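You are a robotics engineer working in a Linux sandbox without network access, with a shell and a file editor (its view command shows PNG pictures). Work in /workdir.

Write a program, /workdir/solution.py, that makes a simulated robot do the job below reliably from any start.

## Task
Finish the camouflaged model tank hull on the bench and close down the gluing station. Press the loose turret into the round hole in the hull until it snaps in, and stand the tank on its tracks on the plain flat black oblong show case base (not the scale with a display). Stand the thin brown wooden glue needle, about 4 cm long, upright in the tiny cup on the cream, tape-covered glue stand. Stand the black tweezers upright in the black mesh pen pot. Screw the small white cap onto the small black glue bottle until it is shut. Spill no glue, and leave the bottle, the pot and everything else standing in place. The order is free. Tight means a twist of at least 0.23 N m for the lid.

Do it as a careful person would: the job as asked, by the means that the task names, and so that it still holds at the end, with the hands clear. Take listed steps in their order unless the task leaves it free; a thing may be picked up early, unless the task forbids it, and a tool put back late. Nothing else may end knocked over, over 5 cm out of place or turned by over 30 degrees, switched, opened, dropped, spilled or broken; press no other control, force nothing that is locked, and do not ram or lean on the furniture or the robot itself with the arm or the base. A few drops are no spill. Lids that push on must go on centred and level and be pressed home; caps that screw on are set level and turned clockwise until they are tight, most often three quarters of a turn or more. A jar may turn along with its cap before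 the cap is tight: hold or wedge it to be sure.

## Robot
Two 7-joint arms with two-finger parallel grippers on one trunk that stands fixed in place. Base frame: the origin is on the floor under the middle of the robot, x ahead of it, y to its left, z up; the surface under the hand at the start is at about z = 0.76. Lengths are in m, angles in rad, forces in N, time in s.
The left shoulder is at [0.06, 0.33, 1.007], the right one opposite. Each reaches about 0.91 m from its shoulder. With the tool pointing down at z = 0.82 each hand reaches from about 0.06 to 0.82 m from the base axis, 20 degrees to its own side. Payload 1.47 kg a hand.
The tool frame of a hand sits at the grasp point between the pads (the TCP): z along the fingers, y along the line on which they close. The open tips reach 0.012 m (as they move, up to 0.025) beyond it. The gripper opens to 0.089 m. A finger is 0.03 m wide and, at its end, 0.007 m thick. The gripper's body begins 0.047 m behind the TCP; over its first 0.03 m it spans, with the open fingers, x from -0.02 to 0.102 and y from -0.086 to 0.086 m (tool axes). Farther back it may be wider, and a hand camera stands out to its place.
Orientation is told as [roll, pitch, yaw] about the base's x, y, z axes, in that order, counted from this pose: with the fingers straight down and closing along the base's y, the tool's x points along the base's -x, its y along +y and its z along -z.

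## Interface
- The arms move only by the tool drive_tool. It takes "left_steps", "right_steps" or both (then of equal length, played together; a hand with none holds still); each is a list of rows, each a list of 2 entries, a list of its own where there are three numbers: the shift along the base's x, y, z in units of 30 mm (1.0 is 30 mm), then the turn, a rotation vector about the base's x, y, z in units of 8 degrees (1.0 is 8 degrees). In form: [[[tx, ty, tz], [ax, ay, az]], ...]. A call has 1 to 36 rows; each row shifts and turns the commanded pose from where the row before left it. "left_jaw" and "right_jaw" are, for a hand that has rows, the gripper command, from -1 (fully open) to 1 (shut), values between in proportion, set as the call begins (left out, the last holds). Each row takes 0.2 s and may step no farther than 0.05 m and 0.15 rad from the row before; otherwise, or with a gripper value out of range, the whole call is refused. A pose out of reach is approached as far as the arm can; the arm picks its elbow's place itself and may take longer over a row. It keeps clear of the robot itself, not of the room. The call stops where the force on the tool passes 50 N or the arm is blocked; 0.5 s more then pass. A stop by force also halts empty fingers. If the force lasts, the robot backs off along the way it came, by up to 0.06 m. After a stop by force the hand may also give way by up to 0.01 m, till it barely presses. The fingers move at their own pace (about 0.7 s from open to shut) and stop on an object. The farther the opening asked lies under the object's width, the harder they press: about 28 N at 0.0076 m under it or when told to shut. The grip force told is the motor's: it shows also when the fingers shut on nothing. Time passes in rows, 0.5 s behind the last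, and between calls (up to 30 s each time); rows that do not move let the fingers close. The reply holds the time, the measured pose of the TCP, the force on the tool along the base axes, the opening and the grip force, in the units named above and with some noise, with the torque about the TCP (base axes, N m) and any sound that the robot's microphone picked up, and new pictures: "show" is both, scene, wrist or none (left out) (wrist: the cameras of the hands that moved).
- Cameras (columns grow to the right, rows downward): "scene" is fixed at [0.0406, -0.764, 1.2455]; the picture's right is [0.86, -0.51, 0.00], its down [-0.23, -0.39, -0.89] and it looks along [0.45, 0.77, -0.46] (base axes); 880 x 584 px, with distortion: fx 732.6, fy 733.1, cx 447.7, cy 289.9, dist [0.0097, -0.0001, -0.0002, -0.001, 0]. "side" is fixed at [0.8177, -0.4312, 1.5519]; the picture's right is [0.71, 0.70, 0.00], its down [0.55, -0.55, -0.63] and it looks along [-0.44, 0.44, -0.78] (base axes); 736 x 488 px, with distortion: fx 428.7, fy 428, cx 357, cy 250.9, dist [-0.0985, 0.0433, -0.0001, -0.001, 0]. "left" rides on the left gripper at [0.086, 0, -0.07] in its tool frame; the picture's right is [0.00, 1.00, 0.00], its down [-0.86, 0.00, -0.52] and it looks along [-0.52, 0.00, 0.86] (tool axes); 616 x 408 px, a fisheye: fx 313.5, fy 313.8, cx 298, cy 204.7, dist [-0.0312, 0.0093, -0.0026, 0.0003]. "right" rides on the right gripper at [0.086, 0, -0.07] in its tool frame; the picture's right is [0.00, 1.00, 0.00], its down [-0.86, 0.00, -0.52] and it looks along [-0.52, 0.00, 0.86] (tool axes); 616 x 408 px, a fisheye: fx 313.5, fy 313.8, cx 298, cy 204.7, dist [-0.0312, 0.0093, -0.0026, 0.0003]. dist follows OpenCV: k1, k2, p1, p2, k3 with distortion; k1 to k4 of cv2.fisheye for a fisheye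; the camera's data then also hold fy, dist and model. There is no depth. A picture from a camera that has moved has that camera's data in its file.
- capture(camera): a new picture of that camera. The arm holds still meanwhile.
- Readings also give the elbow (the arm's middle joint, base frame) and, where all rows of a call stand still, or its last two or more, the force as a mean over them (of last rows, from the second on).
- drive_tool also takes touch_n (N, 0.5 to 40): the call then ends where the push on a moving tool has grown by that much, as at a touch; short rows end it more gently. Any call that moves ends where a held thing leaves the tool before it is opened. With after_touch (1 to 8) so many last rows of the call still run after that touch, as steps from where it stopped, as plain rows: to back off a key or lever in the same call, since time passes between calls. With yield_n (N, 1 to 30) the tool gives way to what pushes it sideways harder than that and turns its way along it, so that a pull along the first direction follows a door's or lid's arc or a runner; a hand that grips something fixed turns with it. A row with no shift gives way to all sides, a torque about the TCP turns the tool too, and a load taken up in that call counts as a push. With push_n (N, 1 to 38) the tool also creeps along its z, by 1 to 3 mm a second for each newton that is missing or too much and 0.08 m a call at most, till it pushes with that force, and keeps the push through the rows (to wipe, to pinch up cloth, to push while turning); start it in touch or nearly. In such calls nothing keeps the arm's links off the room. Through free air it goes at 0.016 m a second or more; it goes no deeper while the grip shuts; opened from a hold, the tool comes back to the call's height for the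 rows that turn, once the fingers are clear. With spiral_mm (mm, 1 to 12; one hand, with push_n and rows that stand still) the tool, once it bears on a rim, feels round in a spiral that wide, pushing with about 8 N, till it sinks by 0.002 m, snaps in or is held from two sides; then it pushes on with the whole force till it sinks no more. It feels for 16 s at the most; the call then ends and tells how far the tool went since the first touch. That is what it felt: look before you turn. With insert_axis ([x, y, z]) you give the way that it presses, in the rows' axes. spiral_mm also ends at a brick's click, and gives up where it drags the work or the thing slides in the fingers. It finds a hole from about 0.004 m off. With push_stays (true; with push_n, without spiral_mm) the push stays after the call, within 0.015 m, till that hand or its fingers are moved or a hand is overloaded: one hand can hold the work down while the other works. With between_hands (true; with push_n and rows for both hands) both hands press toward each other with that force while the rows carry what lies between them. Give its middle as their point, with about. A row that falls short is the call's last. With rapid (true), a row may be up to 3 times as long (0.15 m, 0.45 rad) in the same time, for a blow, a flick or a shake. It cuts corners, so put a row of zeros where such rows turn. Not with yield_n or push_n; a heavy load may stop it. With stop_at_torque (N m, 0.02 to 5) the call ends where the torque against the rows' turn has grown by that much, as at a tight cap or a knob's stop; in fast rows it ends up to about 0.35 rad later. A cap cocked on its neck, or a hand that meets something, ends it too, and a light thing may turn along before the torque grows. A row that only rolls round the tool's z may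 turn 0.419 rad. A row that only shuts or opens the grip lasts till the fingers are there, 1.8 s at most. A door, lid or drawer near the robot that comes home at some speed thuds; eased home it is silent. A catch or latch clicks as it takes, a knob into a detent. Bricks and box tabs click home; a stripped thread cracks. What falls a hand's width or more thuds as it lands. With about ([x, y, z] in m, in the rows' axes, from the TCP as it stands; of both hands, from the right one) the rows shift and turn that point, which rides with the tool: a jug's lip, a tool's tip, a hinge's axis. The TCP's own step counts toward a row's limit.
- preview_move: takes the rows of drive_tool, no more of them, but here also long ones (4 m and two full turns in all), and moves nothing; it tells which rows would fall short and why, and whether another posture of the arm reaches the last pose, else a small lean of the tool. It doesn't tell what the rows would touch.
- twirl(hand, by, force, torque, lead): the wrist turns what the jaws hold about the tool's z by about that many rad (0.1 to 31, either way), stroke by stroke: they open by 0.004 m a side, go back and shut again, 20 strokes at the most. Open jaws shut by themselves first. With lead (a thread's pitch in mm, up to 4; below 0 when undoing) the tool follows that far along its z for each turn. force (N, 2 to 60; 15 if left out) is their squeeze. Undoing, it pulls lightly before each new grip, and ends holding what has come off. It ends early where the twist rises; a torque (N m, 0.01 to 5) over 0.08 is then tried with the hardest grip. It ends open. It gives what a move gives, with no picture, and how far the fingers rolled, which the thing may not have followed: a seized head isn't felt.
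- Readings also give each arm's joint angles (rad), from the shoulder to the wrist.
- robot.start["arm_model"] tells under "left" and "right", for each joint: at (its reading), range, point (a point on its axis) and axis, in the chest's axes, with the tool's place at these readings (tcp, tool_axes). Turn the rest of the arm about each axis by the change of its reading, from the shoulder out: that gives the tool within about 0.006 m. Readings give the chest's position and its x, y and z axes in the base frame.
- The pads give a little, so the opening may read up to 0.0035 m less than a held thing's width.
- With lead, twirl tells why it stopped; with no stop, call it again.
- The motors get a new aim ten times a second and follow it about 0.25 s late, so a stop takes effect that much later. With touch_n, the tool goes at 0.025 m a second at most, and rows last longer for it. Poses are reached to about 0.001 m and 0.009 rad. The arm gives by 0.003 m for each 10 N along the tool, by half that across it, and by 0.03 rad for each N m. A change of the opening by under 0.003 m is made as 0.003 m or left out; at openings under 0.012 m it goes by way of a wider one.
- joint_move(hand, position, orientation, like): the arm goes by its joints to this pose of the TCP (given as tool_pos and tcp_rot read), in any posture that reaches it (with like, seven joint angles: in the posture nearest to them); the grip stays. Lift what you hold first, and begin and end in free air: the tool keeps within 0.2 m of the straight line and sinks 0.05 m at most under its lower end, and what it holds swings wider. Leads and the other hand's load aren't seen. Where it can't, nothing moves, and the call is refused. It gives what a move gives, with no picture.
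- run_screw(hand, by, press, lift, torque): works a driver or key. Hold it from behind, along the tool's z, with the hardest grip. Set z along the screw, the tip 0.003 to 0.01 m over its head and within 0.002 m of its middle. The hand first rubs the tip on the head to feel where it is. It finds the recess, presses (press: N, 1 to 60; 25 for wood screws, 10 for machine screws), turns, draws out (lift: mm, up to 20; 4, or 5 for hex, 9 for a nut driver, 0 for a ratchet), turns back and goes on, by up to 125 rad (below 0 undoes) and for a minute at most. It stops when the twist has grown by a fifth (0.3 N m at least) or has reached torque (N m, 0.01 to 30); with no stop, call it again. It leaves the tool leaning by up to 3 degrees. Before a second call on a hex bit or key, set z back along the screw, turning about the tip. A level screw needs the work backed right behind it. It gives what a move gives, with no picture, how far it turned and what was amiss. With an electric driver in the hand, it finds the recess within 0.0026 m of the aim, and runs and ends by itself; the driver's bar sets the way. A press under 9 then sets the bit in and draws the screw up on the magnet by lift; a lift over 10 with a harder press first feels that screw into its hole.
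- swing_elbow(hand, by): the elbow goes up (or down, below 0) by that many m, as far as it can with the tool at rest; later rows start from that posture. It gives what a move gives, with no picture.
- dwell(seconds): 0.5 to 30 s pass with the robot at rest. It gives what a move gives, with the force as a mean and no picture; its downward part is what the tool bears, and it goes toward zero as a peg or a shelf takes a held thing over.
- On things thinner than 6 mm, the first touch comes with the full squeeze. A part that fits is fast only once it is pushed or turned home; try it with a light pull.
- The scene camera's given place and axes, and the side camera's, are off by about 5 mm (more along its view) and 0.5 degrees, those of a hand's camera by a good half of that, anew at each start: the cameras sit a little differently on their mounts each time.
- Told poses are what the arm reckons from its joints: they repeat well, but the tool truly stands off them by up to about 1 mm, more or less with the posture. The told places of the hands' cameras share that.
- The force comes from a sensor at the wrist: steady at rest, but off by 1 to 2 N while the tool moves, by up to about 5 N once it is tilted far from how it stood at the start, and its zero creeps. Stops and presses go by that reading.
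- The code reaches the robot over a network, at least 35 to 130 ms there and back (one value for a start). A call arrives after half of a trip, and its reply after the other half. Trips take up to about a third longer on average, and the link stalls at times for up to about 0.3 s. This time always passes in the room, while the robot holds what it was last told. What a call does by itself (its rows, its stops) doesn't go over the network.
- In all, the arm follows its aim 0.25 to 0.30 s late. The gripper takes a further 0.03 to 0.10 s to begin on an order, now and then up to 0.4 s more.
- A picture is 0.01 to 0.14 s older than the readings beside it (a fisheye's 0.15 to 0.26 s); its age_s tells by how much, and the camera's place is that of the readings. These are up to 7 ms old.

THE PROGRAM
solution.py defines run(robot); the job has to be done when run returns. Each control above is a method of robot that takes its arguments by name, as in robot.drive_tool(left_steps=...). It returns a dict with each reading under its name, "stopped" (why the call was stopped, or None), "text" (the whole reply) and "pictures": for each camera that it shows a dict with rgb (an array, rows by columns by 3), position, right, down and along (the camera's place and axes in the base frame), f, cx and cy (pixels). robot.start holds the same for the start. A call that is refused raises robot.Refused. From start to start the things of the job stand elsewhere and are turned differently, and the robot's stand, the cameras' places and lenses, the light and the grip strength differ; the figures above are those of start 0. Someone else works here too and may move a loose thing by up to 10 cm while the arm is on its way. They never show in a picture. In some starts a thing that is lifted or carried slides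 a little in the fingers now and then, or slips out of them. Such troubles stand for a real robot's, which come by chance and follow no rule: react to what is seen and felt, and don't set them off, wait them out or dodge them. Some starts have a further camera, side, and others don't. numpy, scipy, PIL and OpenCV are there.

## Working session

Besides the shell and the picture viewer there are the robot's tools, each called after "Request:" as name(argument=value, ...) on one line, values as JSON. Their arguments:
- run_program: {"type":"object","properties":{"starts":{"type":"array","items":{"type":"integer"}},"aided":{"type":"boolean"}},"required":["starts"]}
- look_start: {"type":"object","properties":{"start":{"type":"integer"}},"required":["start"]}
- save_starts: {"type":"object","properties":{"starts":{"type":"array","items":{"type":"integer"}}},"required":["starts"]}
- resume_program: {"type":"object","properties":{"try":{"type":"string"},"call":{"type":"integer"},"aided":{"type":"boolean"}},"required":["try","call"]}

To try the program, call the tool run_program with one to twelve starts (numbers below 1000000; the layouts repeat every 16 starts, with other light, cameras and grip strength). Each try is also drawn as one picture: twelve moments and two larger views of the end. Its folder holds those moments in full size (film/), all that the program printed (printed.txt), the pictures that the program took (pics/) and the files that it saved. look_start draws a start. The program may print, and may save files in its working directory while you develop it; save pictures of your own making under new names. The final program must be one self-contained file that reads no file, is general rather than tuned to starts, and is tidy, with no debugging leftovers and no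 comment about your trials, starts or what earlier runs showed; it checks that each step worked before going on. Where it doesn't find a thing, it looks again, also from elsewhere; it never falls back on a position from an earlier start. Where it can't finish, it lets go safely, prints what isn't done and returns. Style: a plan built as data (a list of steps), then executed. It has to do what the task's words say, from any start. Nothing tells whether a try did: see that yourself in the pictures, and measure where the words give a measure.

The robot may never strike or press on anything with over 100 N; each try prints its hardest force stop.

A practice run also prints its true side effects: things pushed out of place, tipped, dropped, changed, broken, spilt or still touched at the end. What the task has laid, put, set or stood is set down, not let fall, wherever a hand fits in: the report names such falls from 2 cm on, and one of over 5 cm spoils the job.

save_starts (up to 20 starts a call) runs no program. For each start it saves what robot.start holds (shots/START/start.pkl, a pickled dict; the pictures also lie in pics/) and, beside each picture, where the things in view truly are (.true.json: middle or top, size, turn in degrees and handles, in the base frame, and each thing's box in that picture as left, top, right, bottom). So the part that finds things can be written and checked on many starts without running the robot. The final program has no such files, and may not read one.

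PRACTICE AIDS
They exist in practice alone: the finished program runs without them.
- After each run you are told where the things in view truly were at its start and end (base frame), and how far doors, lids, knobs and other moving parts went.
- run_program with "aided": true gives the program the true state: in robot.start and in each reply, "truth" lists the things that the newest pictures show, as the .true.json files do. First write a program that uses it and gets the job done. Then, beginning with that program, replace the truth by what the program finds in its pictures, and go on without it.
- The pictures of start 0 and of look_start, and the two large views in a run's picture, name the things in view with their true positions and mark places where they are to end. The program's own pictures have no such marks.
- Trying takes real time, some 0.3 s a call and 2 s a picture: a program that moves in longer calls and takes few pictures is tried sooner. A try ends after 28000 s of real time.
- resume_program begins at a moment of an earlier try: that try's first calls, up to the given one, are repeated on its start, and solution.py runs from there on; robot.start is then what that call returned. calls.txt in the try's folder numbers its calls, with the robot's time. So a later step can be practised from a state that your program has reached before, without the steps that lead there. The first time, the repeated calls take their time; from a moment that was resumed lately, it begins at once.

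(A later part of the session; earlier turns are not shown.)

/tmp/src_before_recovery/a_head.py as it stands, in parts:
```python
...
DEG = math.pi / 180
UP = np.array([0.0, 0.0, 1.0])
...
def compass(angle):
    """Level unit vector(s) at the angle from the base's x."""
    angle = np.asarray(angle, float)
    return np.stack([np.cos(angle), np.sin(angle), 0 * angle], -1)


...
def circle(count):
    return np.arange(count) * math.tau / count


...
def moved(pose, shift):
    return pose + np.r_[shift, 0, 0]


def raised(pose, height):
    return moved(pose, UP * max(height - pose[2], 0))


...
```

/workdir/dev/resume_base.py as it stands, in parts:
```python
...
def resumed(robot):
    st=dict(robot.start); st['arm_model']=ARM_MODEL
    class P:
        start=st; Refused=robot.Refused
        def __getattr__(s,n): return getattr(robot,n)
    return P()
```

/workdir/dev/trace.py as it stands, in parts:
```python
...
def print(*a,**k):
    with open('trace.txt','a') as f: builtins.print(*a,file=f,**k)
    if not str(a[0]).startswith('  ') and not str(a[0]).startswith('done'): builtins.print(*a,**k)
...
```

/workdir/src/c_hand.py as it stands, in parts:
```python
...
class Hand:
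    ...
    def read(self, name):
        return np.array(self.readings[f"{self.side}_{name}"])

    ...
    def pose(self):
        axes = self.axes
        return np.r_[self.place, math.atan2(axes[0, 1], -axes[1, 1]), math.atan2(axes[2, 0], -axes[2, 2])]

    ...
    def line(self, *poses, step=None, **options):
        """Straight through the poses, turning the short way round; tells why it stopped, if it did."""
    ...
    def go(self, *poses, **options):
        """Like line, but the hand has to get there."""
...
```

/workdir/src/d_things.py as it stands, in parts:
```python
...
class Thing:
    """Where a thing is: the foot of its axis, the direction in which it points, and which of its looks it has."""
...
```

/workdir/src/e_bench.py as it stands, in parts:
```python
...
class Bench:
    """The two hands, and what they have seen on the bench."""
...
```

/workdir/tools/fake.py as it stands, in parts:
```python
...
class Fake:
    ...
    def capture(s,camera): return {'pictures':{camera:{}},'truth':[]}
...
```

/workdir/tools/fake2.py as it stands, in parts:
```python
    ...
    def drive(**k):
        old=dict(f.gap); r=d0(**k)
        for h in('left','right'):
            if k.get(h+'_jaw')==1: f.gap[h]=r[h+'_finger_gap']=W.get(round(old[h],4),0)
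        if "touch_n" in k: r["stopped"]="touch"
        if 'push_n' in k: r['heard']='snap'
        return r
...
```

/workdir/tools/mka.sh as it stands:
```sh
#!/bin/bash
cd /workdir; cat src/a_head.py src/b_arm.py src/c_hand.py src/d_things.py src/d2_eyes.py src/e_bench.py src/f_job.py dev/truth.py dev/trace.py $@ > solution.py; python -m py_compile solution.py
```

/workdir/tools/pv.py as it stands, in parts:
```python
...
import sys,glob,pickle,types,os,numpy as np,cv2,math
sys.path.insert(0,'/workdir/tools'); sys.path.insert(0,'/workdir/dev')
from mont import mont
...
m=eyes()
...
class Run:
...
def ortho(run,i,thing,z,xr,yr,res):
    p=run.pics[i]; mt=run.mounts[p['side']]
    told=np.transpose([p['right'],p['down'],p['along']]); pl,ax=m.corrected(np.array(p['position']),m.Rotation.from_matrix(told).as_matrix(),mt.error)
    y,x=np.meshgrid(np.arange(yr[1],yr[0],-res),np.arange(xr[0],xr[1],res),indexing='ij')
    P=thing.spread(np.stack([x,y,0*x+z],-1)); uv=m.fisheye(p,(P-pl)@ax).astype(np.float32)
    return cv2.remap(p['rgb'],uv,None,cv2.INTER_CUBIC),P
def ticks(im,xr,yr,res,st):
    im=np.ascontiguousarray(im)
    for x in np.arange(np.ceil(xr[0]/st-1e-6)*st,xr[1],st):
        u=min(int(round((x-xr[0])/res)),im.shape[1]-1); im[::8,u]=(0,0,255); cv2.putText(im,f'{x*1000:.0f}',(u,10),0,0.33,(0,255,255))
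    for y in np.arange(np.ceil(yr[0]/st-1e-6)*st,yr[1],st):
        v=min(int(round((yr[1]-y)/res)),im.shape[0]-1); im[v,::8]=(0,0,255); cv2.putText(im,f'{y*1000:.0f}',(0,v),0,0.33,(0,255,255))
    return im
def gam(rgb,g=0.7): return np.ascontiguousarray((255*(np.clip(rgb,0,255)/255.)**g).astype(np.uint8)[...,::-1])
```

Request:
resume_program(try="runs/048_start36", call=181, aided=true)

```text
start 36: the program ran to its end; ended at 317 s after 7 calls; force stops 0; side effects: none; picture: runs/050_start36/film.png
truly, at the start (base frame, m): model tank hull middle [0.409, 0.103, 0.771], turned 19.0 degrees; case top [0.38, 0.22, 0.772], turned -90.0 degrees; glue needle middle [0.323, 0.125, 0.762], turned -90.0 degrees; glue cup top [0.381, -0.041, 0.779], turned -90.0 degrees; black tweezers middle [0.317, -0.26, 0.764], turned 174.0 degrees; pen pot top [0.637, -0.195, 0.764], turned -162.0 degrees; lens glue bottle middle [0.544, -0.172, 0.796], turned -138.0 degrees; curing box power switch middle [0.545, -0.365, 0.866], turned to 8.0 degrees (shut 8.0, open -8.0); used foil sheet middle [0.41, -0.212, 0.76], its own corners [[0.359, -0.193, 0.76], [0.373, -0.251, 0.76], [0.46, -0.231, 0.76], [0.447, -0.172, 0.76]], 100% lying open; lid middle [0.53, -0.22, 0.768], turned -90.0 degrees; black tweezers leaf middle [0.325, -0.265, 0.764], turned to -0.0 degrees (shut 0.0, open 2.0); clear backing film middle [0.338, -0.196, 0.76], its own corners [[0.321, -0.174, 0.76], [0.334, -0.223, 0.76], [0.355, -0.217, 0.76], [0.342, -0.169, 0.76]], 100% lying open; show case middle [0.38, 0.22, 0.766], turned -90.0 degrees; holographic foil sheet middle [0.395, -0.141, 0.76], its own corners [[0.332, -0.115, 0.76], [0.349, -0.192, 0.765], [0.458, -0.168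, 0.76], [0.441, -0.09, 0.76]], 100% lying open; curing box start button middle [0.545, -0.49, 0.867], slid to -0.0 (shut 0.0, open 0.004); curing box middle [0.6, -0.43, 0.812], turned -90.0 degrees
truly, at the end (base frame, m): model tank hull middle [0.409, 0.103, 0.771], turned 19.0 degrees; case top [0.38, 0.22, 0.772], turned -90.0 degrees; glue needle middle [0.342, 0.02, 0.762], turned 79.0 degrees; glue cup top [0.381, -0.041, 0.779], turned -90.0 degrees; black tweezers middle [0.663, -0.194, 0.832], turned -178.0 degrees; pen pot top [0.637, -0.195, 0.764], turned -162.0 degrees; lens glue bottle middle [0.548, -0.171, 0.796], turned -143.0 degrees; show case middle [0.38, 0.22, 0.766], turned -90.0 degrees; taped glue stand middle [0.377, -0.039, 0.779], turned -97.0 degrees; model stowage box middle [0.455, 0.03, 0.761], turned 20.0 degrees; rolled tape scrap middle [0.412, -0.034, 0.762], turned 7.0 degrees; model road wheel middle [0.426, -0.028, 0.762], turned -69.0 degrees; foil snippet middle [0.466, 0.008, 0.76], its own corners [[0.458, 0.017, 0.76], [0.456, 0.001, 0.76], [0.474, -0.001, 0.76], [0.476, 0.015, 0.76]], 100% lying open; model hatch middle [0.415, -0.057, 0.765], turned -40.0 degrees; foil snippet middle [0.465, -0.012, 0.76], its own corners [[0.455, -0.008, 0.76], [0.457, -0.02, 0.76], [0.475, -0.016, 0.76], [0.473, -0.004, 0.76]], 100% lying open; model stowage box middle [0.415, -0.069, 0.766], turned -61.0 degrees
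truly, parts that move: curing box power switch turns from 8 (shut) to -8 (open) degrees: 8 at the start, 8 to 8 on the way, 8 at the end; black tweezers leaf turns from 0 (shut) to 2 (open) degrees: -0 at the start, -0 to -0 on the way, -0 at the end; curing box start button slides from 0 (shut) to 4 (open) mm: -0 at the start, -0 to -0 on the way, -0 at the end; zero button slides from 0 (shut) to 4 (open) mm: -0 at the start, -0 to -0 on the way, -0 at the end; count button slides from 0 (shut) to 5 (open) mm: -0 at the start, -0 to -0 on the way, -0 at the end; bench scale tare button slides from 0 (shut) to 2 (open) mm: -0 at the start, -0 to -0 on the way, -0 at the end; curing box drawer slides from 0 (shut) to 150 (open) mm: 0 at the start, 0 to 0 on the way, 0 at the end; fume fan switch turns from 8 (shut) to -8 (open) degrees: 8 at the start, 8 to 8 on the way, 8 at the end
above [0.2966 0.1242 0.8206 0.0141 1.099 ] 0.0136 [ 1.4  2.2 -1.9] [([0.342, 0.02, 0.762], 79.0)]
touched [0.296  0.1247 0.7839 0.0143 1.103 ] 0.0136 [ 1.5  1.5 -1.4] [([0.342, 0.02, 0.762], 79.0)]
bitten [0.296  0.1246 0.7838 0.0152 1.105 ] 0.0136 [0.5 0.9 4. ] [([0.342, 0.02, 0.762], 79.0)]
shut [0.2963 0.124  0.7835 0.0113 1.108 ] 0.0 [ 0.3 -1.5  5.1] [([0.342, 0.02, 0.762], 79.0)]
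```

```bash
cd /workdir; export OMP_NUM_THREADS=1; cat > /tmp/ch.py <<'E'
import sys; sys.path.insert(0,'/workdir/tools')
from pv import *
R=Run('runs/048_start36'); ims=[]
t=m.Thing(np.array([0,0,m.BENCH]),0); xr,yr=(0.24,0.36),(-0.05,0.1)
for i in map(int,sys.argv[1:]):
    im,_=ortho(R,i,t,0.0005,xr,yr,.0003); im=ticks(gam(im,1.6),xr,yr,.0003,0.02); cv2.putText(im,str(i),(200,30),0,0.8,(0,0,255)); ims.append(im)
cv2.imwrite('view/tw.png',np.vstack([np.hstack(ims[k:k+4]) for k in range(0,len(ims),4)]))
E
python /tmp/ch.py 4 9 34 35 36 37 38 40; grep -n "located\|shut\|touch" runs/048_start36/trace.txt | sed -n '/\[38\]/,$p' | cut -c1-100 | head
```

```text
138:   located [38] filled cup 1.00 [ 0.3745 -0.0382] 0 err [-8.6  3.1] 0.0
142:   located [39] turret 0.96 [0.6599 0.2652] -179 err [-1.1 -2.2] -0.4
145:   located [40] hull 1.00 [0.4092 0.0983] -71 err [-1.  -1.4] -0.4
147:   located [41] turret 0.96 [0.6587 0.2655] -179 err [-2.3 -2. ] -0.3
148:   touch False [0.6595 0.2649 0.7967] [ 1. -0.] aim z 0.7967 F [-0.2 -0.3  0.5] gap 0.0418
149:   shut left 0.0353 [0.6595 0.2649 0.7968] [ 1. -0.] F [-0.2 -0.3  0.6]
151:   touch True [0.4151 0.0992 0.8145] [109.  -0.] aim z 0.8020 F [-0.4 -0.5  0.4] gap 0.0353
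152:   touch True [0.4085 0.0986 0.8147] [109.  -0.] aim z 0.8020 F [-0.1 -0.4  0.4] gap 0.0353
153:   touch True [0.4092 0.1002 0.8146] [109.  -0.] aim z 0.8020 F [-0.3 -0.3  0.5] gap 0.0353
154:   touch True [0.4111 0.0981 0.8098] [109.  -0.] aim z 0.8020 F [-0.1 -0.5  1.2] gap 0.0353
```

View /workdir/view/tw.png

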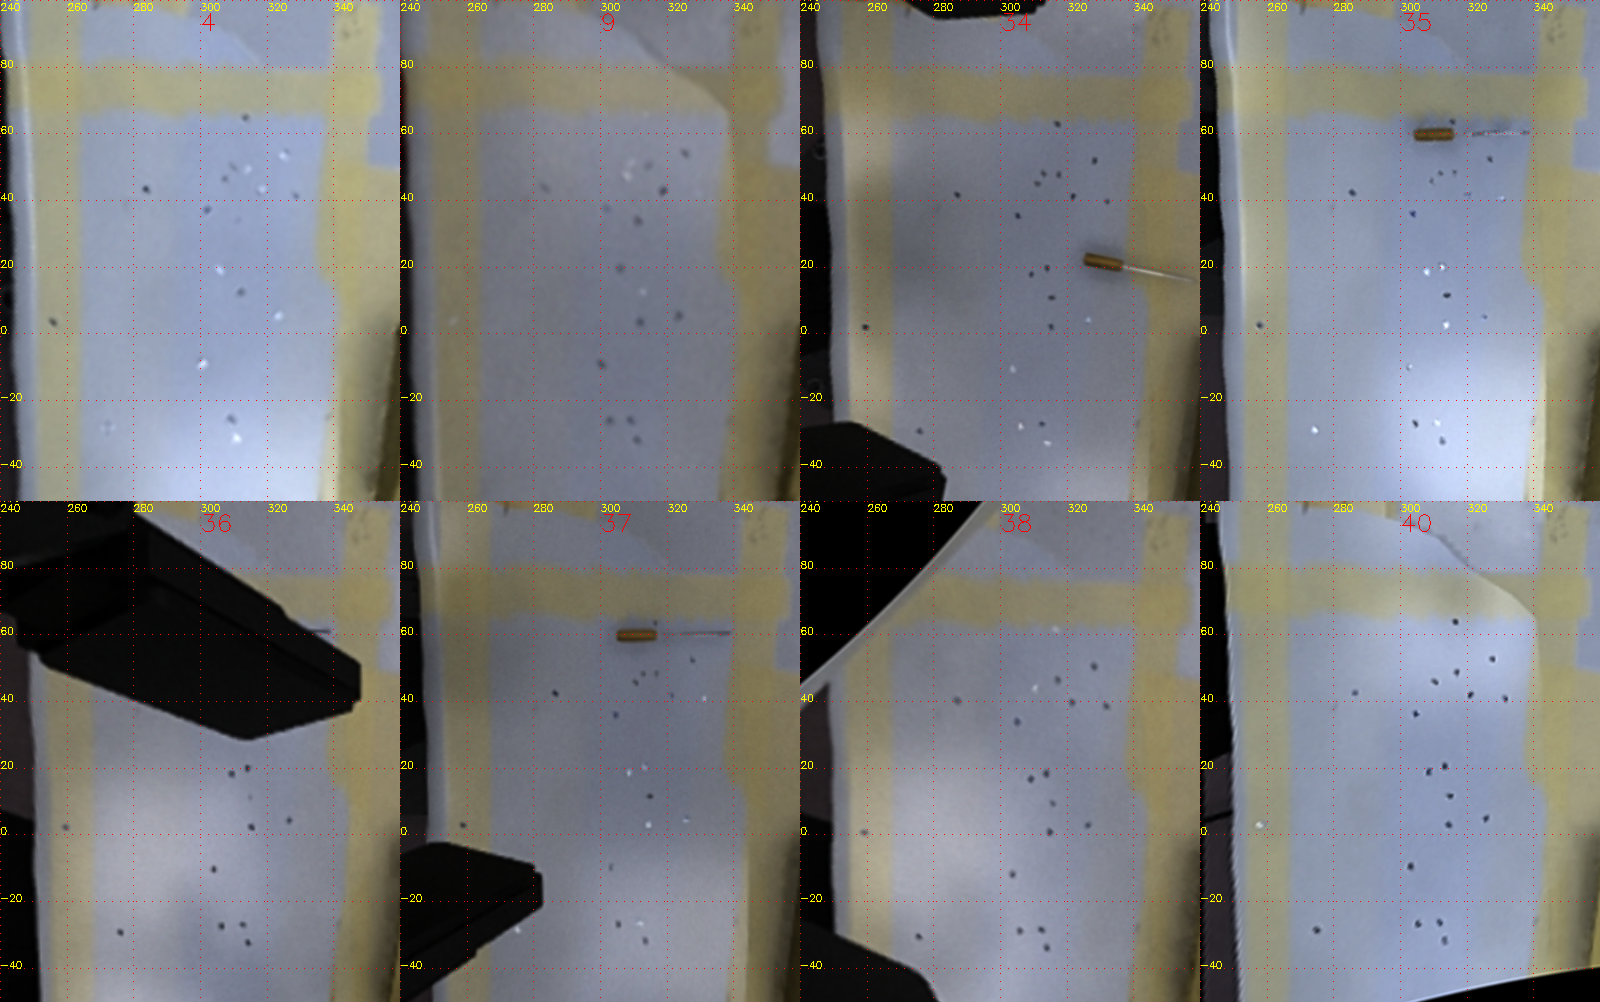

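```bash
cd /workdir; cat > tools/tr.sh <<'E'
#!/bin/bash
# tr.sh run from to : trace without parking and survey lines
sed -n "/$2/,/$3/p" /workdir/runs/${1/s/_start}/trace.txt | grep -v "reach () " | sed 's/  */ /g; s/aim z [0-9.]* //; s/ gap / g/; s/\[ /[/g; s/ \]/]/g' | awk -v M=${4:-5} '/touch/{n++; if(n>M){last=$0; next}} !/touch/{if(n>M)print last" ("n" touches)"; n=0} {print}' | cut -c1-170
E
chmod +x tools/tr.sh; tools/tr.sh 048s34 'done: stand the needle' 'not done' 30 | tail -62
```

```text
 reach ('hull',) left [0.3966 0.0519 0.8322] [-2. 0.] -> [0.3966 0.0519 0.8212] [-2. 0.] cost 0.0 cpu 0.1 t 616
 touch True [0.3971 0.0466 0.8155] [-2. 0.] F [0.2 0.1 0.9] g0.0352
 touch True [0.3974 0.0512 0.8148] [-2. -0.] F [0.2 -0.3 0.] g0.0352
 touch True [0.3958 0.0525 0.8146] [-2. -0.] F [0.2 0.1 0.5] g0.0352
 touch True [0.398 0.0531 0.8145] [-2. 0.] F [-0.2 -0.2 0.7] g0.0352
 touch True [0.3944 0.0504 0.8152] [-2. -0.] F [0.1 -0.2 0.] g0.0352
 touch True [0.3972 0.0503 0.8149] [-2. 0.] F [0.2 -0.2 0.1] g0.0352
 touch True [0.3969 0.0537 0.8148] [-2. 0.] F [0.3 -0.2 0.5] g0.0352
 touch True [0.3957 0.0512 0.8148] [-2. 0.] F [0. 0.1 0.7] g0.0352
 touch True [0.3942 0.0531 0.8148] [-2. -0.] F [0.1 -0.2 0.] g0.0352
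 touch True [0.3994 0.0516 0.8142] [-2. 0.] F [0.1 0. 0.1] g0.0352
 touch True [0.3945 0.0541 0.815] [-2. 0.] F [0.1 0.1 0.8] g0.0352
 touch True [0.3968 0.0496 0.8148] [-2. 0.] F [0.1 -0.2 -0.2] g0.0352
 touch True [0.3978 0.0528 0.8149] [-2. -0.] F [0.3 -0.2 -0.2] g0.0352
 touch True [0.3994 0.0491 0.8147] [-2. -0.] F [0.2 -0.1 -0.3] g0.0352
 touch True [0.3933 0.0501 0.8148] [-2. -0.] F [0.1 -0.2 -0.3] g0.0352
 touch True [0.3967 0.0551 0.8149] [-2. -0.] F [-0.1 0. 0.4] g0.0352
 touch True [0.3937 0.0517 0.8149] [-2. 0.] F [0.2 -0.2 0.] g0.0352
 touch True [0.3963 0.0513 0.8147] [-2. -0.] F [0.2 -0.1 -0.1] g0.0352
 touch True [0.4002 0.0542 0.8149] [-2. -0.] F [0.2 -0.2 -0.2] g0.0352
 touch True [0.3941 0.049 0.8149] [-2. -0.] F [0. 0.5 0.8] g0.0352
 touch True [0.396 0.0481 0.8148] [-2. -0.] F [0.3 -0.1 0.2] g0.0352
 touch True [0.399 0.055 0.815] [-2. 0.] F [0.2 -0.2 -0.2] g0.0347
 touch True [0.3963 0.0531 0.8149] [-2. 1.] F [0.2 -0.1 -0.1] g0.0347
 touch True [0.3972 0.0512 0.8162] [-3. 0.] F [0.3 -0.2 -0.2] g0.0344
 touch True [0.4002 0.0526 0.8163] [-2. -0.] F [0.2 -0.1 0.] g0.0344
 touch True [0.3993 0.0509 0.8161] [-2. -0.] F [-0.1 0.1 0.8] g0.0344
 touch True [0.3985 0.048 0.816] [-2. 0.] F [0.3 0. 0.4] g0.0344
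 touch True [0.3949 0.0547 0.8165] [-2. 0.] F [0.1 -0.1 0.4] g0.0344
setback, set the turret into the hull: the turret would not go in
 touch True [0.6624 0.2695 0.7994] [1. 0.] F [0.4 -0.1 0.5] g0.0344
 reach ('turret',) left [0.6363 0.2417 0.8301] [45. 31.] -> cost 0.0 cpu 0.3 t 711
 [54 t=711] model tank hull: [0.401, 0.052, 0.771] -93.0 -> [0.406, 0.048, 0.771] -92.0 tilt 0
 located [54] turret 0.94 [0.6594 0.2701] -179 err [0.4 1.7] 0.2
 reach ('hull',) left [0.3968 0.0139 0.8261] [90. 31.] -> cost 0.0 cpu 0.2 t 720
 located [55] hull 0.77 [0.4017 0.0489] 179 err [-0.8 0.8] 1.1
 reach ('turret',) left [0.6214 0.2693 0.8301] [1. 31.] -> [0.6594 0.2701 0.7967] [1. 0.] cost 2.0 cpu 0.2 t 728
 located [56] turret 0.91 [0.6596 0.2691] -178 err [0.6 0.7] 0.5
 touch False [0.6592 0.2693 0.7961] [2. -0.] F [0. -0.2 0.2] g0.0419
 shut left 0.0352 [0.6592 0.2693 0.7961] [2. -0.] F [0.1 -0.2 0.4]
 reach ('hull',) left [0.4013 0.0489 0.8301] [-1. -0.] -> [0.4013 0.0489 0.8191] [-1. -0.] cost 2.0 cpu 0.1 t 740
 touch True [0.4009 0.0428 0.814] [-1. -0.] F [0. -0.1 -0.2] g0.0355
 touch True [0.4012 0.0483 0.8131] [-1. 0.] F [0.1 0. 0.] g0.0355
 touch True [0.4018 0.0496 0.8129] [-1. -0.] F [0. -0.3 0.6] g0.0355
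 touch True [0.3998 0.0495 0.8129] [-1. -0.] F [0.2 -0.2 0.2] g0.0355
 touch True [0.4029 0.0478 0.8086] [-1. -0.] F [0.5 -0.1 0.7] g0.0355
 [57 t=759] model turret: [0.635, 0.267, 0.773] -89.0 -> [0.376, 0.048, 0.785] -92.0 tilt 0
 located [57] tank 0.54 [0.4044 0.0469] 179 err [1.9 -0.2] 1.4
done: set the turret into the hull
 reach ('tank',) right [0.4397 0.0483 0.8411] [179. 31.] -> [0.4017 0.0489 0.8092] [179. 0.] cost 0.2 cpu 0.3 t 775
 located [58] ['tank'] [[0.42, 0.42, 0.33]] None
 found tank 0.70 [0.1521 0.4737] -3 err [-250.4 426.6] 179.4
setback, press the turret home: no arm can get there
setback, press the turret home: no arm can get there
setback, press the turret home: no arm can get there
setback, press the turret home: no arm can get there
setback, press the turret home: no arm can get there
setback, press the turret home: no arm can get there
setback, press the turret home: no arm can get there
setback, press the turret home: no arm can get there
setback, press the turret home: no arm can get there
not done: press the turret home
```

```bash
cd /workdir; tools/tr.sh 048s32 'found needle' 'done: set the cap' 12; tools/tr.sh 048s32 'done: stand the needle' 'done: set the turret' 8
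```

```text
 found needle 0.82 [0.2603 0.1242] 0 err [-1.4 -0.8] 0.3
 reach ('cap',) right [0.4452 -0.2144 0.8261] [0. 31.] -> cost 0.0 cpu 0.2 t 69
 located [10] cap 1.00 [0.479 -0.2176] 0 err [-1. 2.4] 0.0
 reach ('bottle',) right [0.6386 -0.0593 0.8261] [315. 31.] -> cost 0.0 cpu 0.1 t 82
 located [11] bottle 1.00 [0.6648 -0.0868] 0 err [0.8 2.2] 0.0
 reach ('cap',) right [0.46 -0.1847 0.8261] [300. 31.] -> [0.479 -0.2176 0.7892] [300. 0.] cost 0.0 cpu 0.9 t 86
 located [12] cap 1.00 [0.4807 -0.2179] 0 err [0.7 2.1] 0.0
 touch False [0.48 -0.218 0.7889] [-60. 0.] F [-0.2 0.2 -0.1] g0.0328
 shut right 0.0173 [0.48 -0.218 0.7888] [-60. 0.] F [-0.1 0.1 0.1]
 reach ('bottle',) right [0.6647 -0.087 0.8818] [60. 0.] -> [0.6647 -0.087 0.8518] [-135. 0.] cost 0.0 cpu 0.4 t 98
 touch True [0.6697 -0.0891 0.8624] [60. 1.] F [-0.1 0.2 0.6] g0.0173
 touch True [0.6645 -0.0872 0.8625] [60. 1.] F [0.2 0.3 0.6] g0.0173
 touch True [0.6646 -0.0862 0.8625] [60. 0.] F [-0.1 0.1 0.3] g0.0173
 touch True [0.6659 -0.0875 0.8625] [60. 1.] F [0. 0.1 0.6] g0.0173
 touch True [0.6644 -0.0875 0.8626] [60. -0.] F [0. -0.1 0.2] g0.0173
 touch True [0.662 -0.0868 0.8625] [60. -0.] F [0. 0.2 0.8] g0.0173
 touch True [0.666 -0.0852 0.8623] [60. 0.] F [-0.2 0.1 0.3] g0.0173
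 touch True [0.665 -0.0889 0.8623] [60. 1.] F [-0.1 0.3 1.] g0.0173
 touch True [0.6633 -0.0872 0.8625] [60. 1.] F [-0.2 -0.2 0.5] g0.0173
 touch True [0.6626 -0.0857 0.8626] [60. 1.] F [0.2 0.3 0.7] g0.0173
 touch True [0.6634 -0.0896 0.8626] [60. 1.] F [-0.1 0.5 0.8] g0.0173
 touch True [0.6657 -0.0867 0.8626] [60. 1.] F [0. -0.2 0.5] g0.0173
 touch True [0.6634 -0.0881 0.8601] [60. 0.] F [-0.1 0.4 0.9] g0.0173 (28 touches)
setback, set the cap on the bottle: the cap would not go in
 touch True [0.4791 -0.2177 0.7861] [-60. 0.] F [0.1 0.4 0.4] g0.0173
 reach ('cap',) right [0.4532 -0.1913 0.8261] [315. 31.] -> cost 0.0 cpu 0.2 t 186
 located [13] cap 1.00 [0.4796 -0.2181] 0 err [0.6 1.9] 0.0
 reach ('bottle',) right [0.6268 -0.0868 0.8261] [0. 31.] -> cost 0.0 cpu 0.1 t 201
 located [14] bottle 1.00 [0.6642 -0.0862] 0 err [0.2 2.8] 0.0
 reach ('cap',) right [0.4467 -0.1991 0.8261] [330. 31.] -> [0.4796 -0.2181 0.7892] [330. 0.] cost 0.6 cpu 1.0 t 204
 located [15] cap 1.00 [0.4789 -0.2174] 0 err [-0.1 2.6] 0.0
 touch False [0.4792 -0.2178 0.7891] [-30. 0.] F [0. 0.2 0.2] g0.0328
 shut right 0.0173 [0.4793 -0.2169 0.7894] [-30. 0.] F [0. 0.4 0.1]
 reach ('bottle',) right [0.6642 -0.0861 0.8824] [90. 0.] -> [0.6642 -0.0861 0.8524] [-105. 0.] cost 0.0 cpu 0.3 t 216
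 touch True [0.6712 -0.0854 0.8629] [90. 0.] F [-0.1 0.1 0.6] g0.0173
 touch True [0.6652 -0.0863 0.863] [90. 0.] F [-0.2 0.5 0.8] g0.0173
 touch True [0.6631 -0.0858 0.8629] [90. -0.] F [-0.4 -0.1 0.7] g0.0173
 touch True [0.6637 -0.0868 0.8628] [90. 0.] F [-0.1 0.4 0.5] g0.0173
 touch True [0.6647 -0.085 0.8628] [90. 0.] F [0.1 0.1 0.5] g0.0173
 touch True [0.6644 -0.0877 0.8533] [90. 0.] F [-0.3 0.3 0.5] g0.0173
 lift 17.66
 press [0.6665 -0.0862 0.851] [-105. -0.] F [0.8 1.2 12.4]
 [16 t=247] lens glue bottle: [0.664, -0.089, 0.796] 116.0 -> [0.667, -0.087, 0.796] 106.0 tilt 0
 [16 t=247] lid: [0.48, -0.22, 0.768] -90.0 -> [0.667, -0.087, 0.829] -161.0 tilt 0
 located [16] capped bottle 1.00 [0.6678 -0.0846] 0 err [0.8 2.4] 0.0
done: set the cap on the bottle
done: stand the needle in the glue cup
 reach ('turret',) left [0.6114 0.3048 0.8301] [270. 31.] -> cost 0.0 cpu 0.2 t 577
 located [44] turret 0.95 [0.6101 0.2662] -179 err [-0.9 -1.2] -0.2
 reach ('hull',) left [0.3891 0.1018 0.8261] [225. 31.] -> cost 0.0 cpu 0.1 t 585
 located [45] hull 1.00 [0.3638 0.0749] 164 err [-0.9 -0.] 0.2
 reach ('turret',) left [0.5721 0.2657 0.8301] [1. 31.] -> [0.6101 0.2662 0.7967] [1. 0.] cost 0.0 cpu 0.2 t 591
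 located [46] turret 0.95 [0.6113 0.266] -179 err [0.3 -1.4] -0.2
 touch False [0.6109 0.2676 0.796] [1. 0.] F [0. 0.4 0.] g0.0421
 shut left 0.0353 [0.6108 0.2672 0.7972] [1. 0.] F [-0.6 0.8 -0.2]
 reach ('hull',) left [0.3633 0.0751 0.8312] [-16. 0.] -> [0.3633 0.0751 0.8202] [-16. 0.] cost 0.0 cpu 0.1 t 602
 touch True [0.3626 0.0702 0.8144] [-16. 1.] F [-0.6 1.5 0.7] g0.0353
 touch True [0.3616 0.0754 0.8141] [-16. 0.] F [-0.2 0.7 0.] g0.0353
 touch True [0.3644 0.0758 0.8138] [-16. 0.] F [-0.6 0.8 0.] g0.0353
 touch True [0.3634 0.0748 0.8135] [-16. 0.] F [-0.2 0.9 -0.4] g0.0353
 touch True [0.3622 0.0727 0.8138] [-15. 0.] F [-0.1 1. 0.5] g0.0353
 touch True [0.3621 0.0771 0.8142] [-16. 0.] F [-0.8 1.5 1.3] g0.0353
 touch True [0.3646 0.0737 0.8134] [-16. 0.] F [-0.7 1.3 0.7] g0.0353
 touch True [0.3632 0.0766 0.8139] [-16. 0.] F [0.1 1.4 1.] g0.0353
 touch True [0.3661 0.0752 0.8143] [-16. -0.] F [-0.2 0.6 0.] g0.0353 (28 touches)
setback, set the turret into the hull: the turret would not go in
 touch True [0.611 0.2684 0.8009] [0. 0.] F [-0.5 0.8 0.2] g0.0328
 reach ('turret',) left [0.5844 0.2403 0.8301] [45. 31.] -> cost 0.0 cpu 0.3 t 697
 [47 t=697] model tank hull: [0.368, 0.074, 0.771] -106.0 -> [0.384, 0.061, 0.771] -106.0 tilt 0
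 located [47] turret 0.95 [0.6088 0.2685] -180 err [-0.2 0.5] 0.0
 reach ('hull',) left [0.3638 0.0369 0.8261] [90. 31.] -> cost 0.0 cpu 0.1 t 705
 located [48] hull 0.92 [0.3793 0.0634] 165 err [-1.3 1.4] 1.0
 reach ('hull',) left [0.3793 0.0253 0.8261] [90. 31.] -> cost 0.0 cpu 0.1 t 714
 located [49] hull 0.93 [0.38 0.0628] 164 err [-0.6 0.8] 0.2
 reach ('turret',) left [0.5708 0.2684 0.8301] [0. 31.] -> [0.6088 0.2685 0.7967] [0. 0.] cost 2.0 cpu 0.2 t 722
 located [50] turret 0.95 [0.6096 0.2676] -180 err [0.6 -0.4] 0.0
 touch False [0.6105 0.2669 0.7966] [-0. 0.] F [-0.5 0.8 -0.3] g0.0418
 shut left 0.0353 [0.61 0.2669 0.7976] [-0. -0.] F [-0.5 0.9 -0.3]
 reach ('hull',) left [0.3804 0.0626 0.8316] [-16. -0.] -> [0.3804 0.0626 0.8206] [-16. -0.] cost 0.0 cpu 0.1 t 732
 touch True [0.38 0.057 0.8143] [-16. -0.] F [-0.6 1.1 1.] g0.0353
 touch True [0.3807 0.0621 0.8145] [-16. -0.] F [-0.5 0.7 0.1] g0.0353
 touch True [0.3801 0.0633 0.8145] [-16. -0.] F [-0.4 1. -0.2] g0.0353
 touch True [0.3808 0.0635 0.8144] [-16. -0.] F [-0.4 1.1 0.5] g0.0353
 touch True [0.3788 0.062 0.8144] [-16. 0.] F [-0.6 1.2 0.6] g0.0353
 touch True [0.383 0.0621 0.8146] [-16. 0.] F [-0.4 1. 0.1] g0.0353
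 touch True [0.3806 0.0605 0.8143] [-16. -0.] F [-0.3 0.9 0.3] g0.0353
 touch True [0.3779 0.0642 0.8145] [-16. -0.] F [-0.3 1. 0.4] g0.0353
 touch True [0.3781 0.0658 0.8147] [-16. 0.] F [-0.1 1.3 0.5] g0.0353 (28 touches)
setback, set the turret into the hull: the turret would not go in
 touch True [0.6091 0.2681 0.7971] [-0. -0.] F [0. 0.9 0.4] g0.0353
 reach ('turret',) left [0.5827 0.2938 0.8301] [315. 31.] -> cost 0.0 cpu 0.2 t 820
 [51 t=820] model tank hull: [0.384, 0.061, 0.771] -106.0 -> [0.388, 0.058, 0.771] -106.0 tilt 0
 [51 t=820] model turret: [0.585, 0.267, 0.773] -89.0 -> [0.58, 0.27, 0.773] -92.0 tilt 0
 located [51] turret 0.95 [0.6071 0.2689] -182 err [1.1 -0.2] 0.4
 reach ('hull',) left [0.4069 0.0896 0.8261] [225. 31.] -> cost 0.0 cpu 0.1 t 828
 located [52] hull 0.91 [0.3838 0.0593] 164 err [-0.9 0.3] -0.2
 reach ('turret',) left [0.5691 0.27 0.8301] [-2. 31.] -> [0.6071 0.2689 0.7967] [-2. 0.] cost 4.0 cpu 0.2 t 837
 located [53] turret 0.95 [0.6067 0.2695] -182 err [0.7 0.5] 0.4
 touch True [0.6062 0.2699 0.7993] [-2. -0.] F [-0.3 1. 0.5] g0.0421
 shut left 0.0338 [0.6063 0.2696 0.7999] [-2. 0.] F [0.2 1.7 2.4]
 reach ('hull',) left [0.3834 0.0594 0.8328] [-16. 0.] -> [0.3834 0.0594 0.8218] [-16. 0.] cost 2.0 cpu 0.1 t 848
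 touch True [0.3813 0.0537 0.819] [-16. -0.] F [-0.1 1.1 0.3] g0.0331
 touch True [0.3834 0.0593 0.8187] [-16. 0.] F [-0.6 1.1 -0.1] g0.0331
 touch True [0.382 0.0598 0.8186] [-16. 0.] F [-0.1 1.2 0.1] g0.0331
 touch True [0.384 0.0607 0.8189] [-16. -0.] F [-0.5 1.1 0.3] g0.0331
 touch True [0.3824 0.0578 0.8188] [-16. -0.] F [-0.3 1.5 0.3] g0.0331
 touch True [0.385 0.058 0.8183] [-16. 0.] F [-0.3 1.3 0.3] g0.0328
 touch True [0.3855 0.0604 0.819] [-16. 0.] F [-0.2 1.1 0.2] g0.0328
 touch True [0.3826 0.0615 0.819] [-16. -0.] F [-0.5 1.2 0.1] g0.0328
 touch True [0.3824 0.0588 0.8189] [-17. -0.] F [-0.3 0.9 -0.1] g0.0324 (28 touches)
setback, set the turret into the hull: the turret would not go in
 touch True [0.6075 0.2697 0.802] [-2. -0.] F [-0.3 0.9 0.4] g0.0324
 reach ('turret',) left [0.5687 0.2696 0.8312] [0. 31.] -> cost 0.0 cpu 0.3 t 936
 [54 t=936] model tank hull: [0.388, 0.058, 0.771] -106.0 -> [0.392, 0.053, 0.771] -106.0 tilt 0
 [54 t=936] grey turret tray: [0.585, 0.215, 0.768] -90.0 -> [0.586, 0.211, 0.768] -90.0 tilt 0
 located [54] turret 0.93 [0.6042 0.2702] -181 err [0.2 0.6] 0.0
 reach ('hull',) left [0.3569 0.0324 0.8261] [45. 31.] -> cost 0.0 cpu 0.1 t 951
 located [55] hull 0.92 [0.3886 0.0554] 165 err [-0. 1.5] 1.2
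 reach ('turret',) left [0.5662 0.2708 0.8301] [-1. 31.] -> [0.6042 0.2702 0.7967] [-1. 0.] cost 6.0 cpu 0.2 t 959
 located [56] turret 0.95 [0.6051 0.2695] -181 err [1.1 -0.] -0.0
 touch True [0.6047 0.2689 0.7997] [-1. 0.] F [0.3 1. 0.3] g0.0421
 shut left 0.0335 [0.6049 0.2693 0.8001] [-1. 0.] F [-0.2 0.8 2.2]
 reach ('hull',) left [0.3884 0.0555 0.8326] [-15. 0.] -> [0.3884 0.0555 0.8216] [-15. 0.] cost 4.0 cpu 0.1 t 970
 touch True [0.3874 0.0495 0.8177] [-15. 0.] F [-0.2 1.1 0.5] g0.0335
 touch True [0.3886 0.0559 0.8178] [-15. 0.] F [0. 0.7 -0.1] g0.0335
 touch True [0.3879 0.0551 0.8176] [-15. -0.] F [0.3 0.9 -0.5] g0.0335
 touch True [0.3905 0.0547 0.8132] [-15. 1.] F [0.2 1.2 -0.2] g0.0335
 [57 t=986] model turret: [0.58, 0.27, 0.773] -92.0 -> [0.364, 0.06, 0.785] -102.0 tilt 0
 located [57] tank 0.81 [0.3904 0.0545] 165 err [0.7 -0.4] 0.8
done: set the turret into the hull
```

```bash
cd /workdir; cat > tools/pecks.py <<'E'
import re,glob,sys,numpy as np
num=lambda s:[float(x) for x in re.findall(r'-?\d+\.?\d*',s)]
for what in('hull','bottle'):
  print('==',what); A=[]
  for f in sorted(g for p in sys.argv[1:] for g in glob.glob('runs/%s/trace.txt'%p)):
    L=open(f).read().split('\n'); look=None
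    for i,l in enumerate(L):
        if l.startswith("   reach ('%s',)"%what):
            if not L[i+1].startswith('   touch'): look=num(l.split(')')[1])[3]; continue
            side=l.split()[2]; a=num(l.split(')')[1]); T=[]
            for k in L[i+1:]:
                if not k.startswith('   touch'): break
                T.append(num(k)[:5])
            T=np.array(T); ok=T[-1,2]<T[:,2].max()-0.003; aim=complex(*a[:2]); d=(complex(*T[-1,:2])-aim)*1e3
            rad=aim-complex(0.06,0.33 if side=='left' else -0.33); r=d/(rad/abs(rad)); h=d*np.exp(-1j*np.radians(a[3]))
            if ok: A.append((r.real,r.imag,h.real,h.imag,len(T)))
            if what=='hull' or len(T)>6: print(f[5:-10].replace('_start','s'),side,'hd %4.0f look %4.0f n %2d'%(a[3],look or 0,len(T)),'radial %.1f %.1f hand %.1f %.1f'%(r.real,r.imag,h.real,h.imag) if ok else 'FAIL')
  A=np.array(A); print(len(A),'mean',A.mean(0).round(2),'sd',A.std(0).round(2))
E
python tools/pecks.py '03[0157]_*' '04[1-8]_*'
```

```text
== hull
037s18 left hd   -5 look  225 n  3 radial 1.1 0.9 hand 1.4 0.1
037s19 left hd -177 look   90 n  2 radial -0.3 -0.3 hand 0.4 0.1
037s20 left hd  109 look  270 n  7 radial 0.8 1.2 hand 0.1 -1.4
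037s21 left hd   -5 look  225 n  2 radial 0.8 -0.7 hand 0.4 -1.0
037s22 left hd   97 look   90 n  2 radial 0.4 -0.7 hand -0.8 -0.0
037s23 left hd -169 look   90 n  2 radial 0.6 -0.8 hand 0.1 1.0
037s24 left hd  -34 look   90 n  2 radial 0.7 -0.2 hand 0.7 -0.1
037s25 left hd   81 look  270 n  5 radial -0.5 1.3 hand 1.3 -0.2
042s22 left hd   97 look  270 n  6 radial -0.5 -0.5 hand -0.3 0.6
042s23 left hd -169 look   90 n  5 radial 1.4 0.9 hand -1.7 0.3
042s25 left hd   81 look    0 n  3 radial 0.1 0.7 hand 0.6 -0.4
042s29 left hd  -90 look   90 n 13 FAIL
045s30 left hd -109 look   90 n  3 radial 0.9 0.0 hand 0.0 0.9
045s31 left hd   11 look  270 n 28 FAIL
045s31 left hd   12 look  225 n  2 radial 0.6 -0.1 hand 0.4 -0.5
048s31 left hd   11 look  270 n  5 radial 0.7 0.9 hand 1.1 0.1
048s32 left hd  -16 look  225 n 28 FAIL
048s32 left hd  -16 look   90 n 28 FAIL
048s32 left hd  -16 look  225 n 28 FAIL
048s32 left hd  -15 look   45 n  4 radial 2.1 0.7 hand 2.2 -0.2
048s33 left hd   -8 look  225 n 15 radial 3.6 1.3 hand 3.7 -1.1
048s34 left hd   -2 look  225 n 28 FAIL
048s34 left hd   -1 look   90 n  5 radial 1.9 0.2 hand 1.6 -1.1
048s35 left hd -177 look  225 n  2 radial -0.2 -0.1 hand 0.2 -0.0
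048s36 left hd  109 look  270 n  4 radial 2.4 0.4 hand -1.7 -1.8
19 mean [ 0.88  0.27  0.52 -0.25  4.16] sd [1.02 0.69 1.23 0.73 2.98]
== bottle
037s18 right hd  120 look   90 n 10 radial -1.1 0.7 hand 0.5 1.2
037s23 right hd   90 look   90 n 29 FAIL
042s25 right hd  150 look   90 n 10 radial -0.7 2.2 hand 2.2 -0.9
048s32 right hd   60 look  315 n 28 FAIL
18 mean [ 0.    0.06  0.11 -0.03  3.94] sd [0.61 0.94 0.95 0.6  2.61]
```

```bash
cd /workdir; grep -l spiral dev/*.py runs/*/solution.py | head -20; for f in $(grep -l spiral runs/*/solution.py); do d=$(dirname $f); echo "== $d"; grep -i -h "spiral\|felt\|drag" $d/printed.txt | cut -c1-260 | head -5; done; grep -n "" runs/048_start32/calls.txt | awk -F'[: ]' '$3>596 && $3<612' | cut -d: -f2
```

```text
dev/e19.py
dev/e8.py
runs/011_start0/solution.py
runs/028_start0/solution.py
== runs/011_start0
spiral | None | [0.3692, 0.078, 0.8131] [0.007, -0.003, -0.274] F [-0.8, 2.4, 8.7] [-0.7, -0.15, 8.08] M [0.12, -0.02, 0.02] gap 0.0332 28.1 t 43.4 {'the left tool went since the first touch': [0.0013, 0.0024, -0.0002]}
== runs/028_start0
spiral right [ 0.6639 -0.0882  0.8621] [88.5 -0.2] F [0.7 0.2 7.3] M [-0.1   0.03  0.  ] gap 0.0172 q [ 0.52  0.73 -0.21  1.32  0.14  1.1  -1.24] t 45.4 {'the right tool went since the first touch': [-0.0019, 0.0002, -0.0001]}
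381 596.6 s drive_tool
382 598.1 s drive_tool
383 598.2 s preview_move
384 602.2 s drive_tool
385 603.4 s drive_tool
386 605.3 s drive_tool
387 606.5 s drive_tool
388 607.7 s drive_tool
389 608.9 s drive_tool
390 610.2 s drive_tool
391 611.3 s drive_tool
```

```bash
cd /workdir; tools/tr.sh 048s33 'done: stand the needle' 'done: set the turret' 16;  grep -n "" runs/048_start33/calls.txt | awk -F'[: ]' '$3>345 && $3<385' | cut -d: -f2 | tr '\n' ';'
```

```text
done: stand the needle in the glue cup
 reach ('turret',) left [0.6092 0.2525 0.8301] [270. 31.] -> cost 0.0 cpu 0.2 t 337
 located [24] turret 0.94 [0.61 0.2161] -179 err [-1. -1.3] -0.2
 reach ('hull',) left [0.3739 0.0707 0.8261] [225. 31.] -> cost 0.0 cpu 0.1 t 346
 located [25] hull 0.97 [0.3483 0.0427] 172 err [-1.2 0.2] 1.0
 reach ('turret',) left [0.5719 0.2156 0.8301] [1. 31.] -> [0.61 0.2161 0.7967] [1. 0.] cost 0.0 cpu 0.3 t 355
 located [26] turret 0.95 [0.6105 0.2185] -179 err [-0.5 1.1] 0.3
 touch False [0.6099 0.2183 0.7963] [1. 0.] F [0.4 -0.2 0.1] g0.0416
 shut left 0.0356 [0.6099 0.2184 0.7963] [1. 0.] F [0.5 -0.2 0.2]
 reach ('hull',) left [0.3477 0.0428 0.8303] [-8. 0.] -> [0.3477 0.0428 0.8193] [-8. 0.] cost 0.0 cpu 0.1 t 366
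 touch True [0.347 0.0373 0.8139] [-8. -0.] F [0.2 0. 0.6] g0.0356
 touch True [0.3479 0.0426 0.8136] [-8. -0.] F [0.8 -0.2 0.3] g0.0356
 touch True [0.3467 0.0438 0.8137] [-8. -0.] F [0.9 -0.4 -0.3] g0.0356
 touch True [0.349 0.0441 0.8134] [-8. -0.] F [0.2 -0.2 1.] g0.0356
 touch True [0.3472 0.041 0.8134] [-8. 0.] F [0.6 0. 0.6] g0.0356
 touch True [0.3495 0.0416 0.8139] [-8. 0.] F [0.5 -0.2 0.2] g0.0356
 touch True [0.3451 0.0415 0.8137] [-8. -0.] F [0.3 -0.1 0.8] g0.0356
 touch True [0.3469 0.0424 0.8131] [-8. 0.] F [0.6 0.1 0.7] g0.0356
 touch True [0.3481 0.045 0.8135] [-8. 0.] F [0.5 0. 1.2] g0.0356
 touch True [0.3501 0.0437 0.8136] [-8. 0.] F [0.6 -0.4 0.5] g0.0356
 touch True [0.345 0.0439 0.813] [-8. 0.] F [0.6 0. 0.7] g0.0356
 touch True [0.3487 0.0391 0.8137] [-9. 0.] F [0.6 -0.2 0.5] g0.0356
 touch True [0.3462 0.0459 0.8136] [-8. 0.] F [0.8 -0.2 0.3] g0.0356
 touch True [0.3483 0.0423 0.8126] [-8. 0.] F [0.8 -0.4 0.6] g0.0356
 touch True [0.3512 0.0412 0.8093] [-8. 0.] F [0.4 0.1 1.5] g0.0356
 [27 t=410] model tank hull: [0.353, 0.042, 0.771] -99.0 -> [0.356, 0.04, 0.771] -98.0 tilt 0
 [27 t=410] model turret: [0.585, 0.217, 0.773] -89.0 -> [0.325, 0.044, 0.785] -97.0 tilt 0
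 located [27] tank 0.77 [0.3523 0.0406] 171 err [-0.3 0.1] -0.8
done: set the turret into the hull
199 345.9 s drive_tool;200 346.0 s capture;201 348.6 s drive_tool;202 350.9 s joint_move;203 353.2 s joint_move;204 354.9 s drive_tool;205 355.0 s capture;206 356.5 s drive_tool;207 358.1 s drive_tool;208 360.5 s drive_tool;209 362.0 s drive_tool;210 362.2 s preview_move;211 366.2 s drive_tool;212 367.4 s drive_tool;213 369.3 s drive_tool;214 370.5 s drive_tool;215 371.8 s drive_tool;216 373.2 s drive_tool;217 374.4 s drive_tool;218 375.6 s drive_tool;219 376.9 s drive_tool;220 378.1 s drive_tool;221 379.4 s drive_tool;222 380.6 s drive_tool;223 381.9 s drive_tool;224 383.1 s drive_tool;225 384.4 s drive_tool;
```

```bash
cd /workdir; cat > dev/e24.py <<'E'

def run(robot):
    bench=Bench(resumed(robot)); hand=bench.hands[0]
    def hull():
        T={t['name']:t for t in robot.capture(camera='scene')['truth']}; T.update({t['name']:t for t in robot.capture(camera='left')['truth']})
        print('  TRUTH'[2:],[(T[n]['centre'],T[n]['yaw'],T[n]['tilt']) for n in ('model tank hull','model turret') if n in T])
    hull(); rim=hand.place[2]; pose=hand.pose; c=np.array([0.3484,0.0426,rim])
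    hand.go(raised(pose,rim+0.003)); hand.drive(np.zeros((3,6))); F0,M0=hand.read('mean force'),hand.read('moment'); print('free',F0,M0,[k for k in hand.readings if 'left' in k])
    for r,n in((0.004,6),(0.002,6),(0.001,4)):
        for a in circle(n):
            p=np.r_[c+r*compass(a),pose[3:]]
            hand.line(raised(hand.pose,rim+0.003),raised(p,rim+0.003)); up=hand.place
            hand.line(moved(p,-UP*0.0025),step=0.002); F1,M1=hand.read('wrist_force'),hand.read('moment')
            hand.drive(np.zeros((3,6)))
            F,M=hand.read('mean force')-F0,hand.read('moment')-M0; h=-0.032
            x,y=(h*F[0]-M[1])/F[2],(h*F[1]+M[0])/F[2]
            print('r%.0f a%3.0f up %s at %s F %s M %s (%s %s) contact %.1f at %.0f gap %.4f'%(r*1e3,a/DEG,np.round((up-c)*1e3,1),np.round((hand.place-c)*1e3,1),np.round(F,1),np.round(M,2),np.round(F1-F0,1),np.round(M1-M0,2),math.hypot(x,y)*1e3,math.atan2(y,x)/DEG,hand.gap))
        hull()
E
tools/mka.sh dev/resume_base.py dev/e24.py
```

```text
(no output)
```

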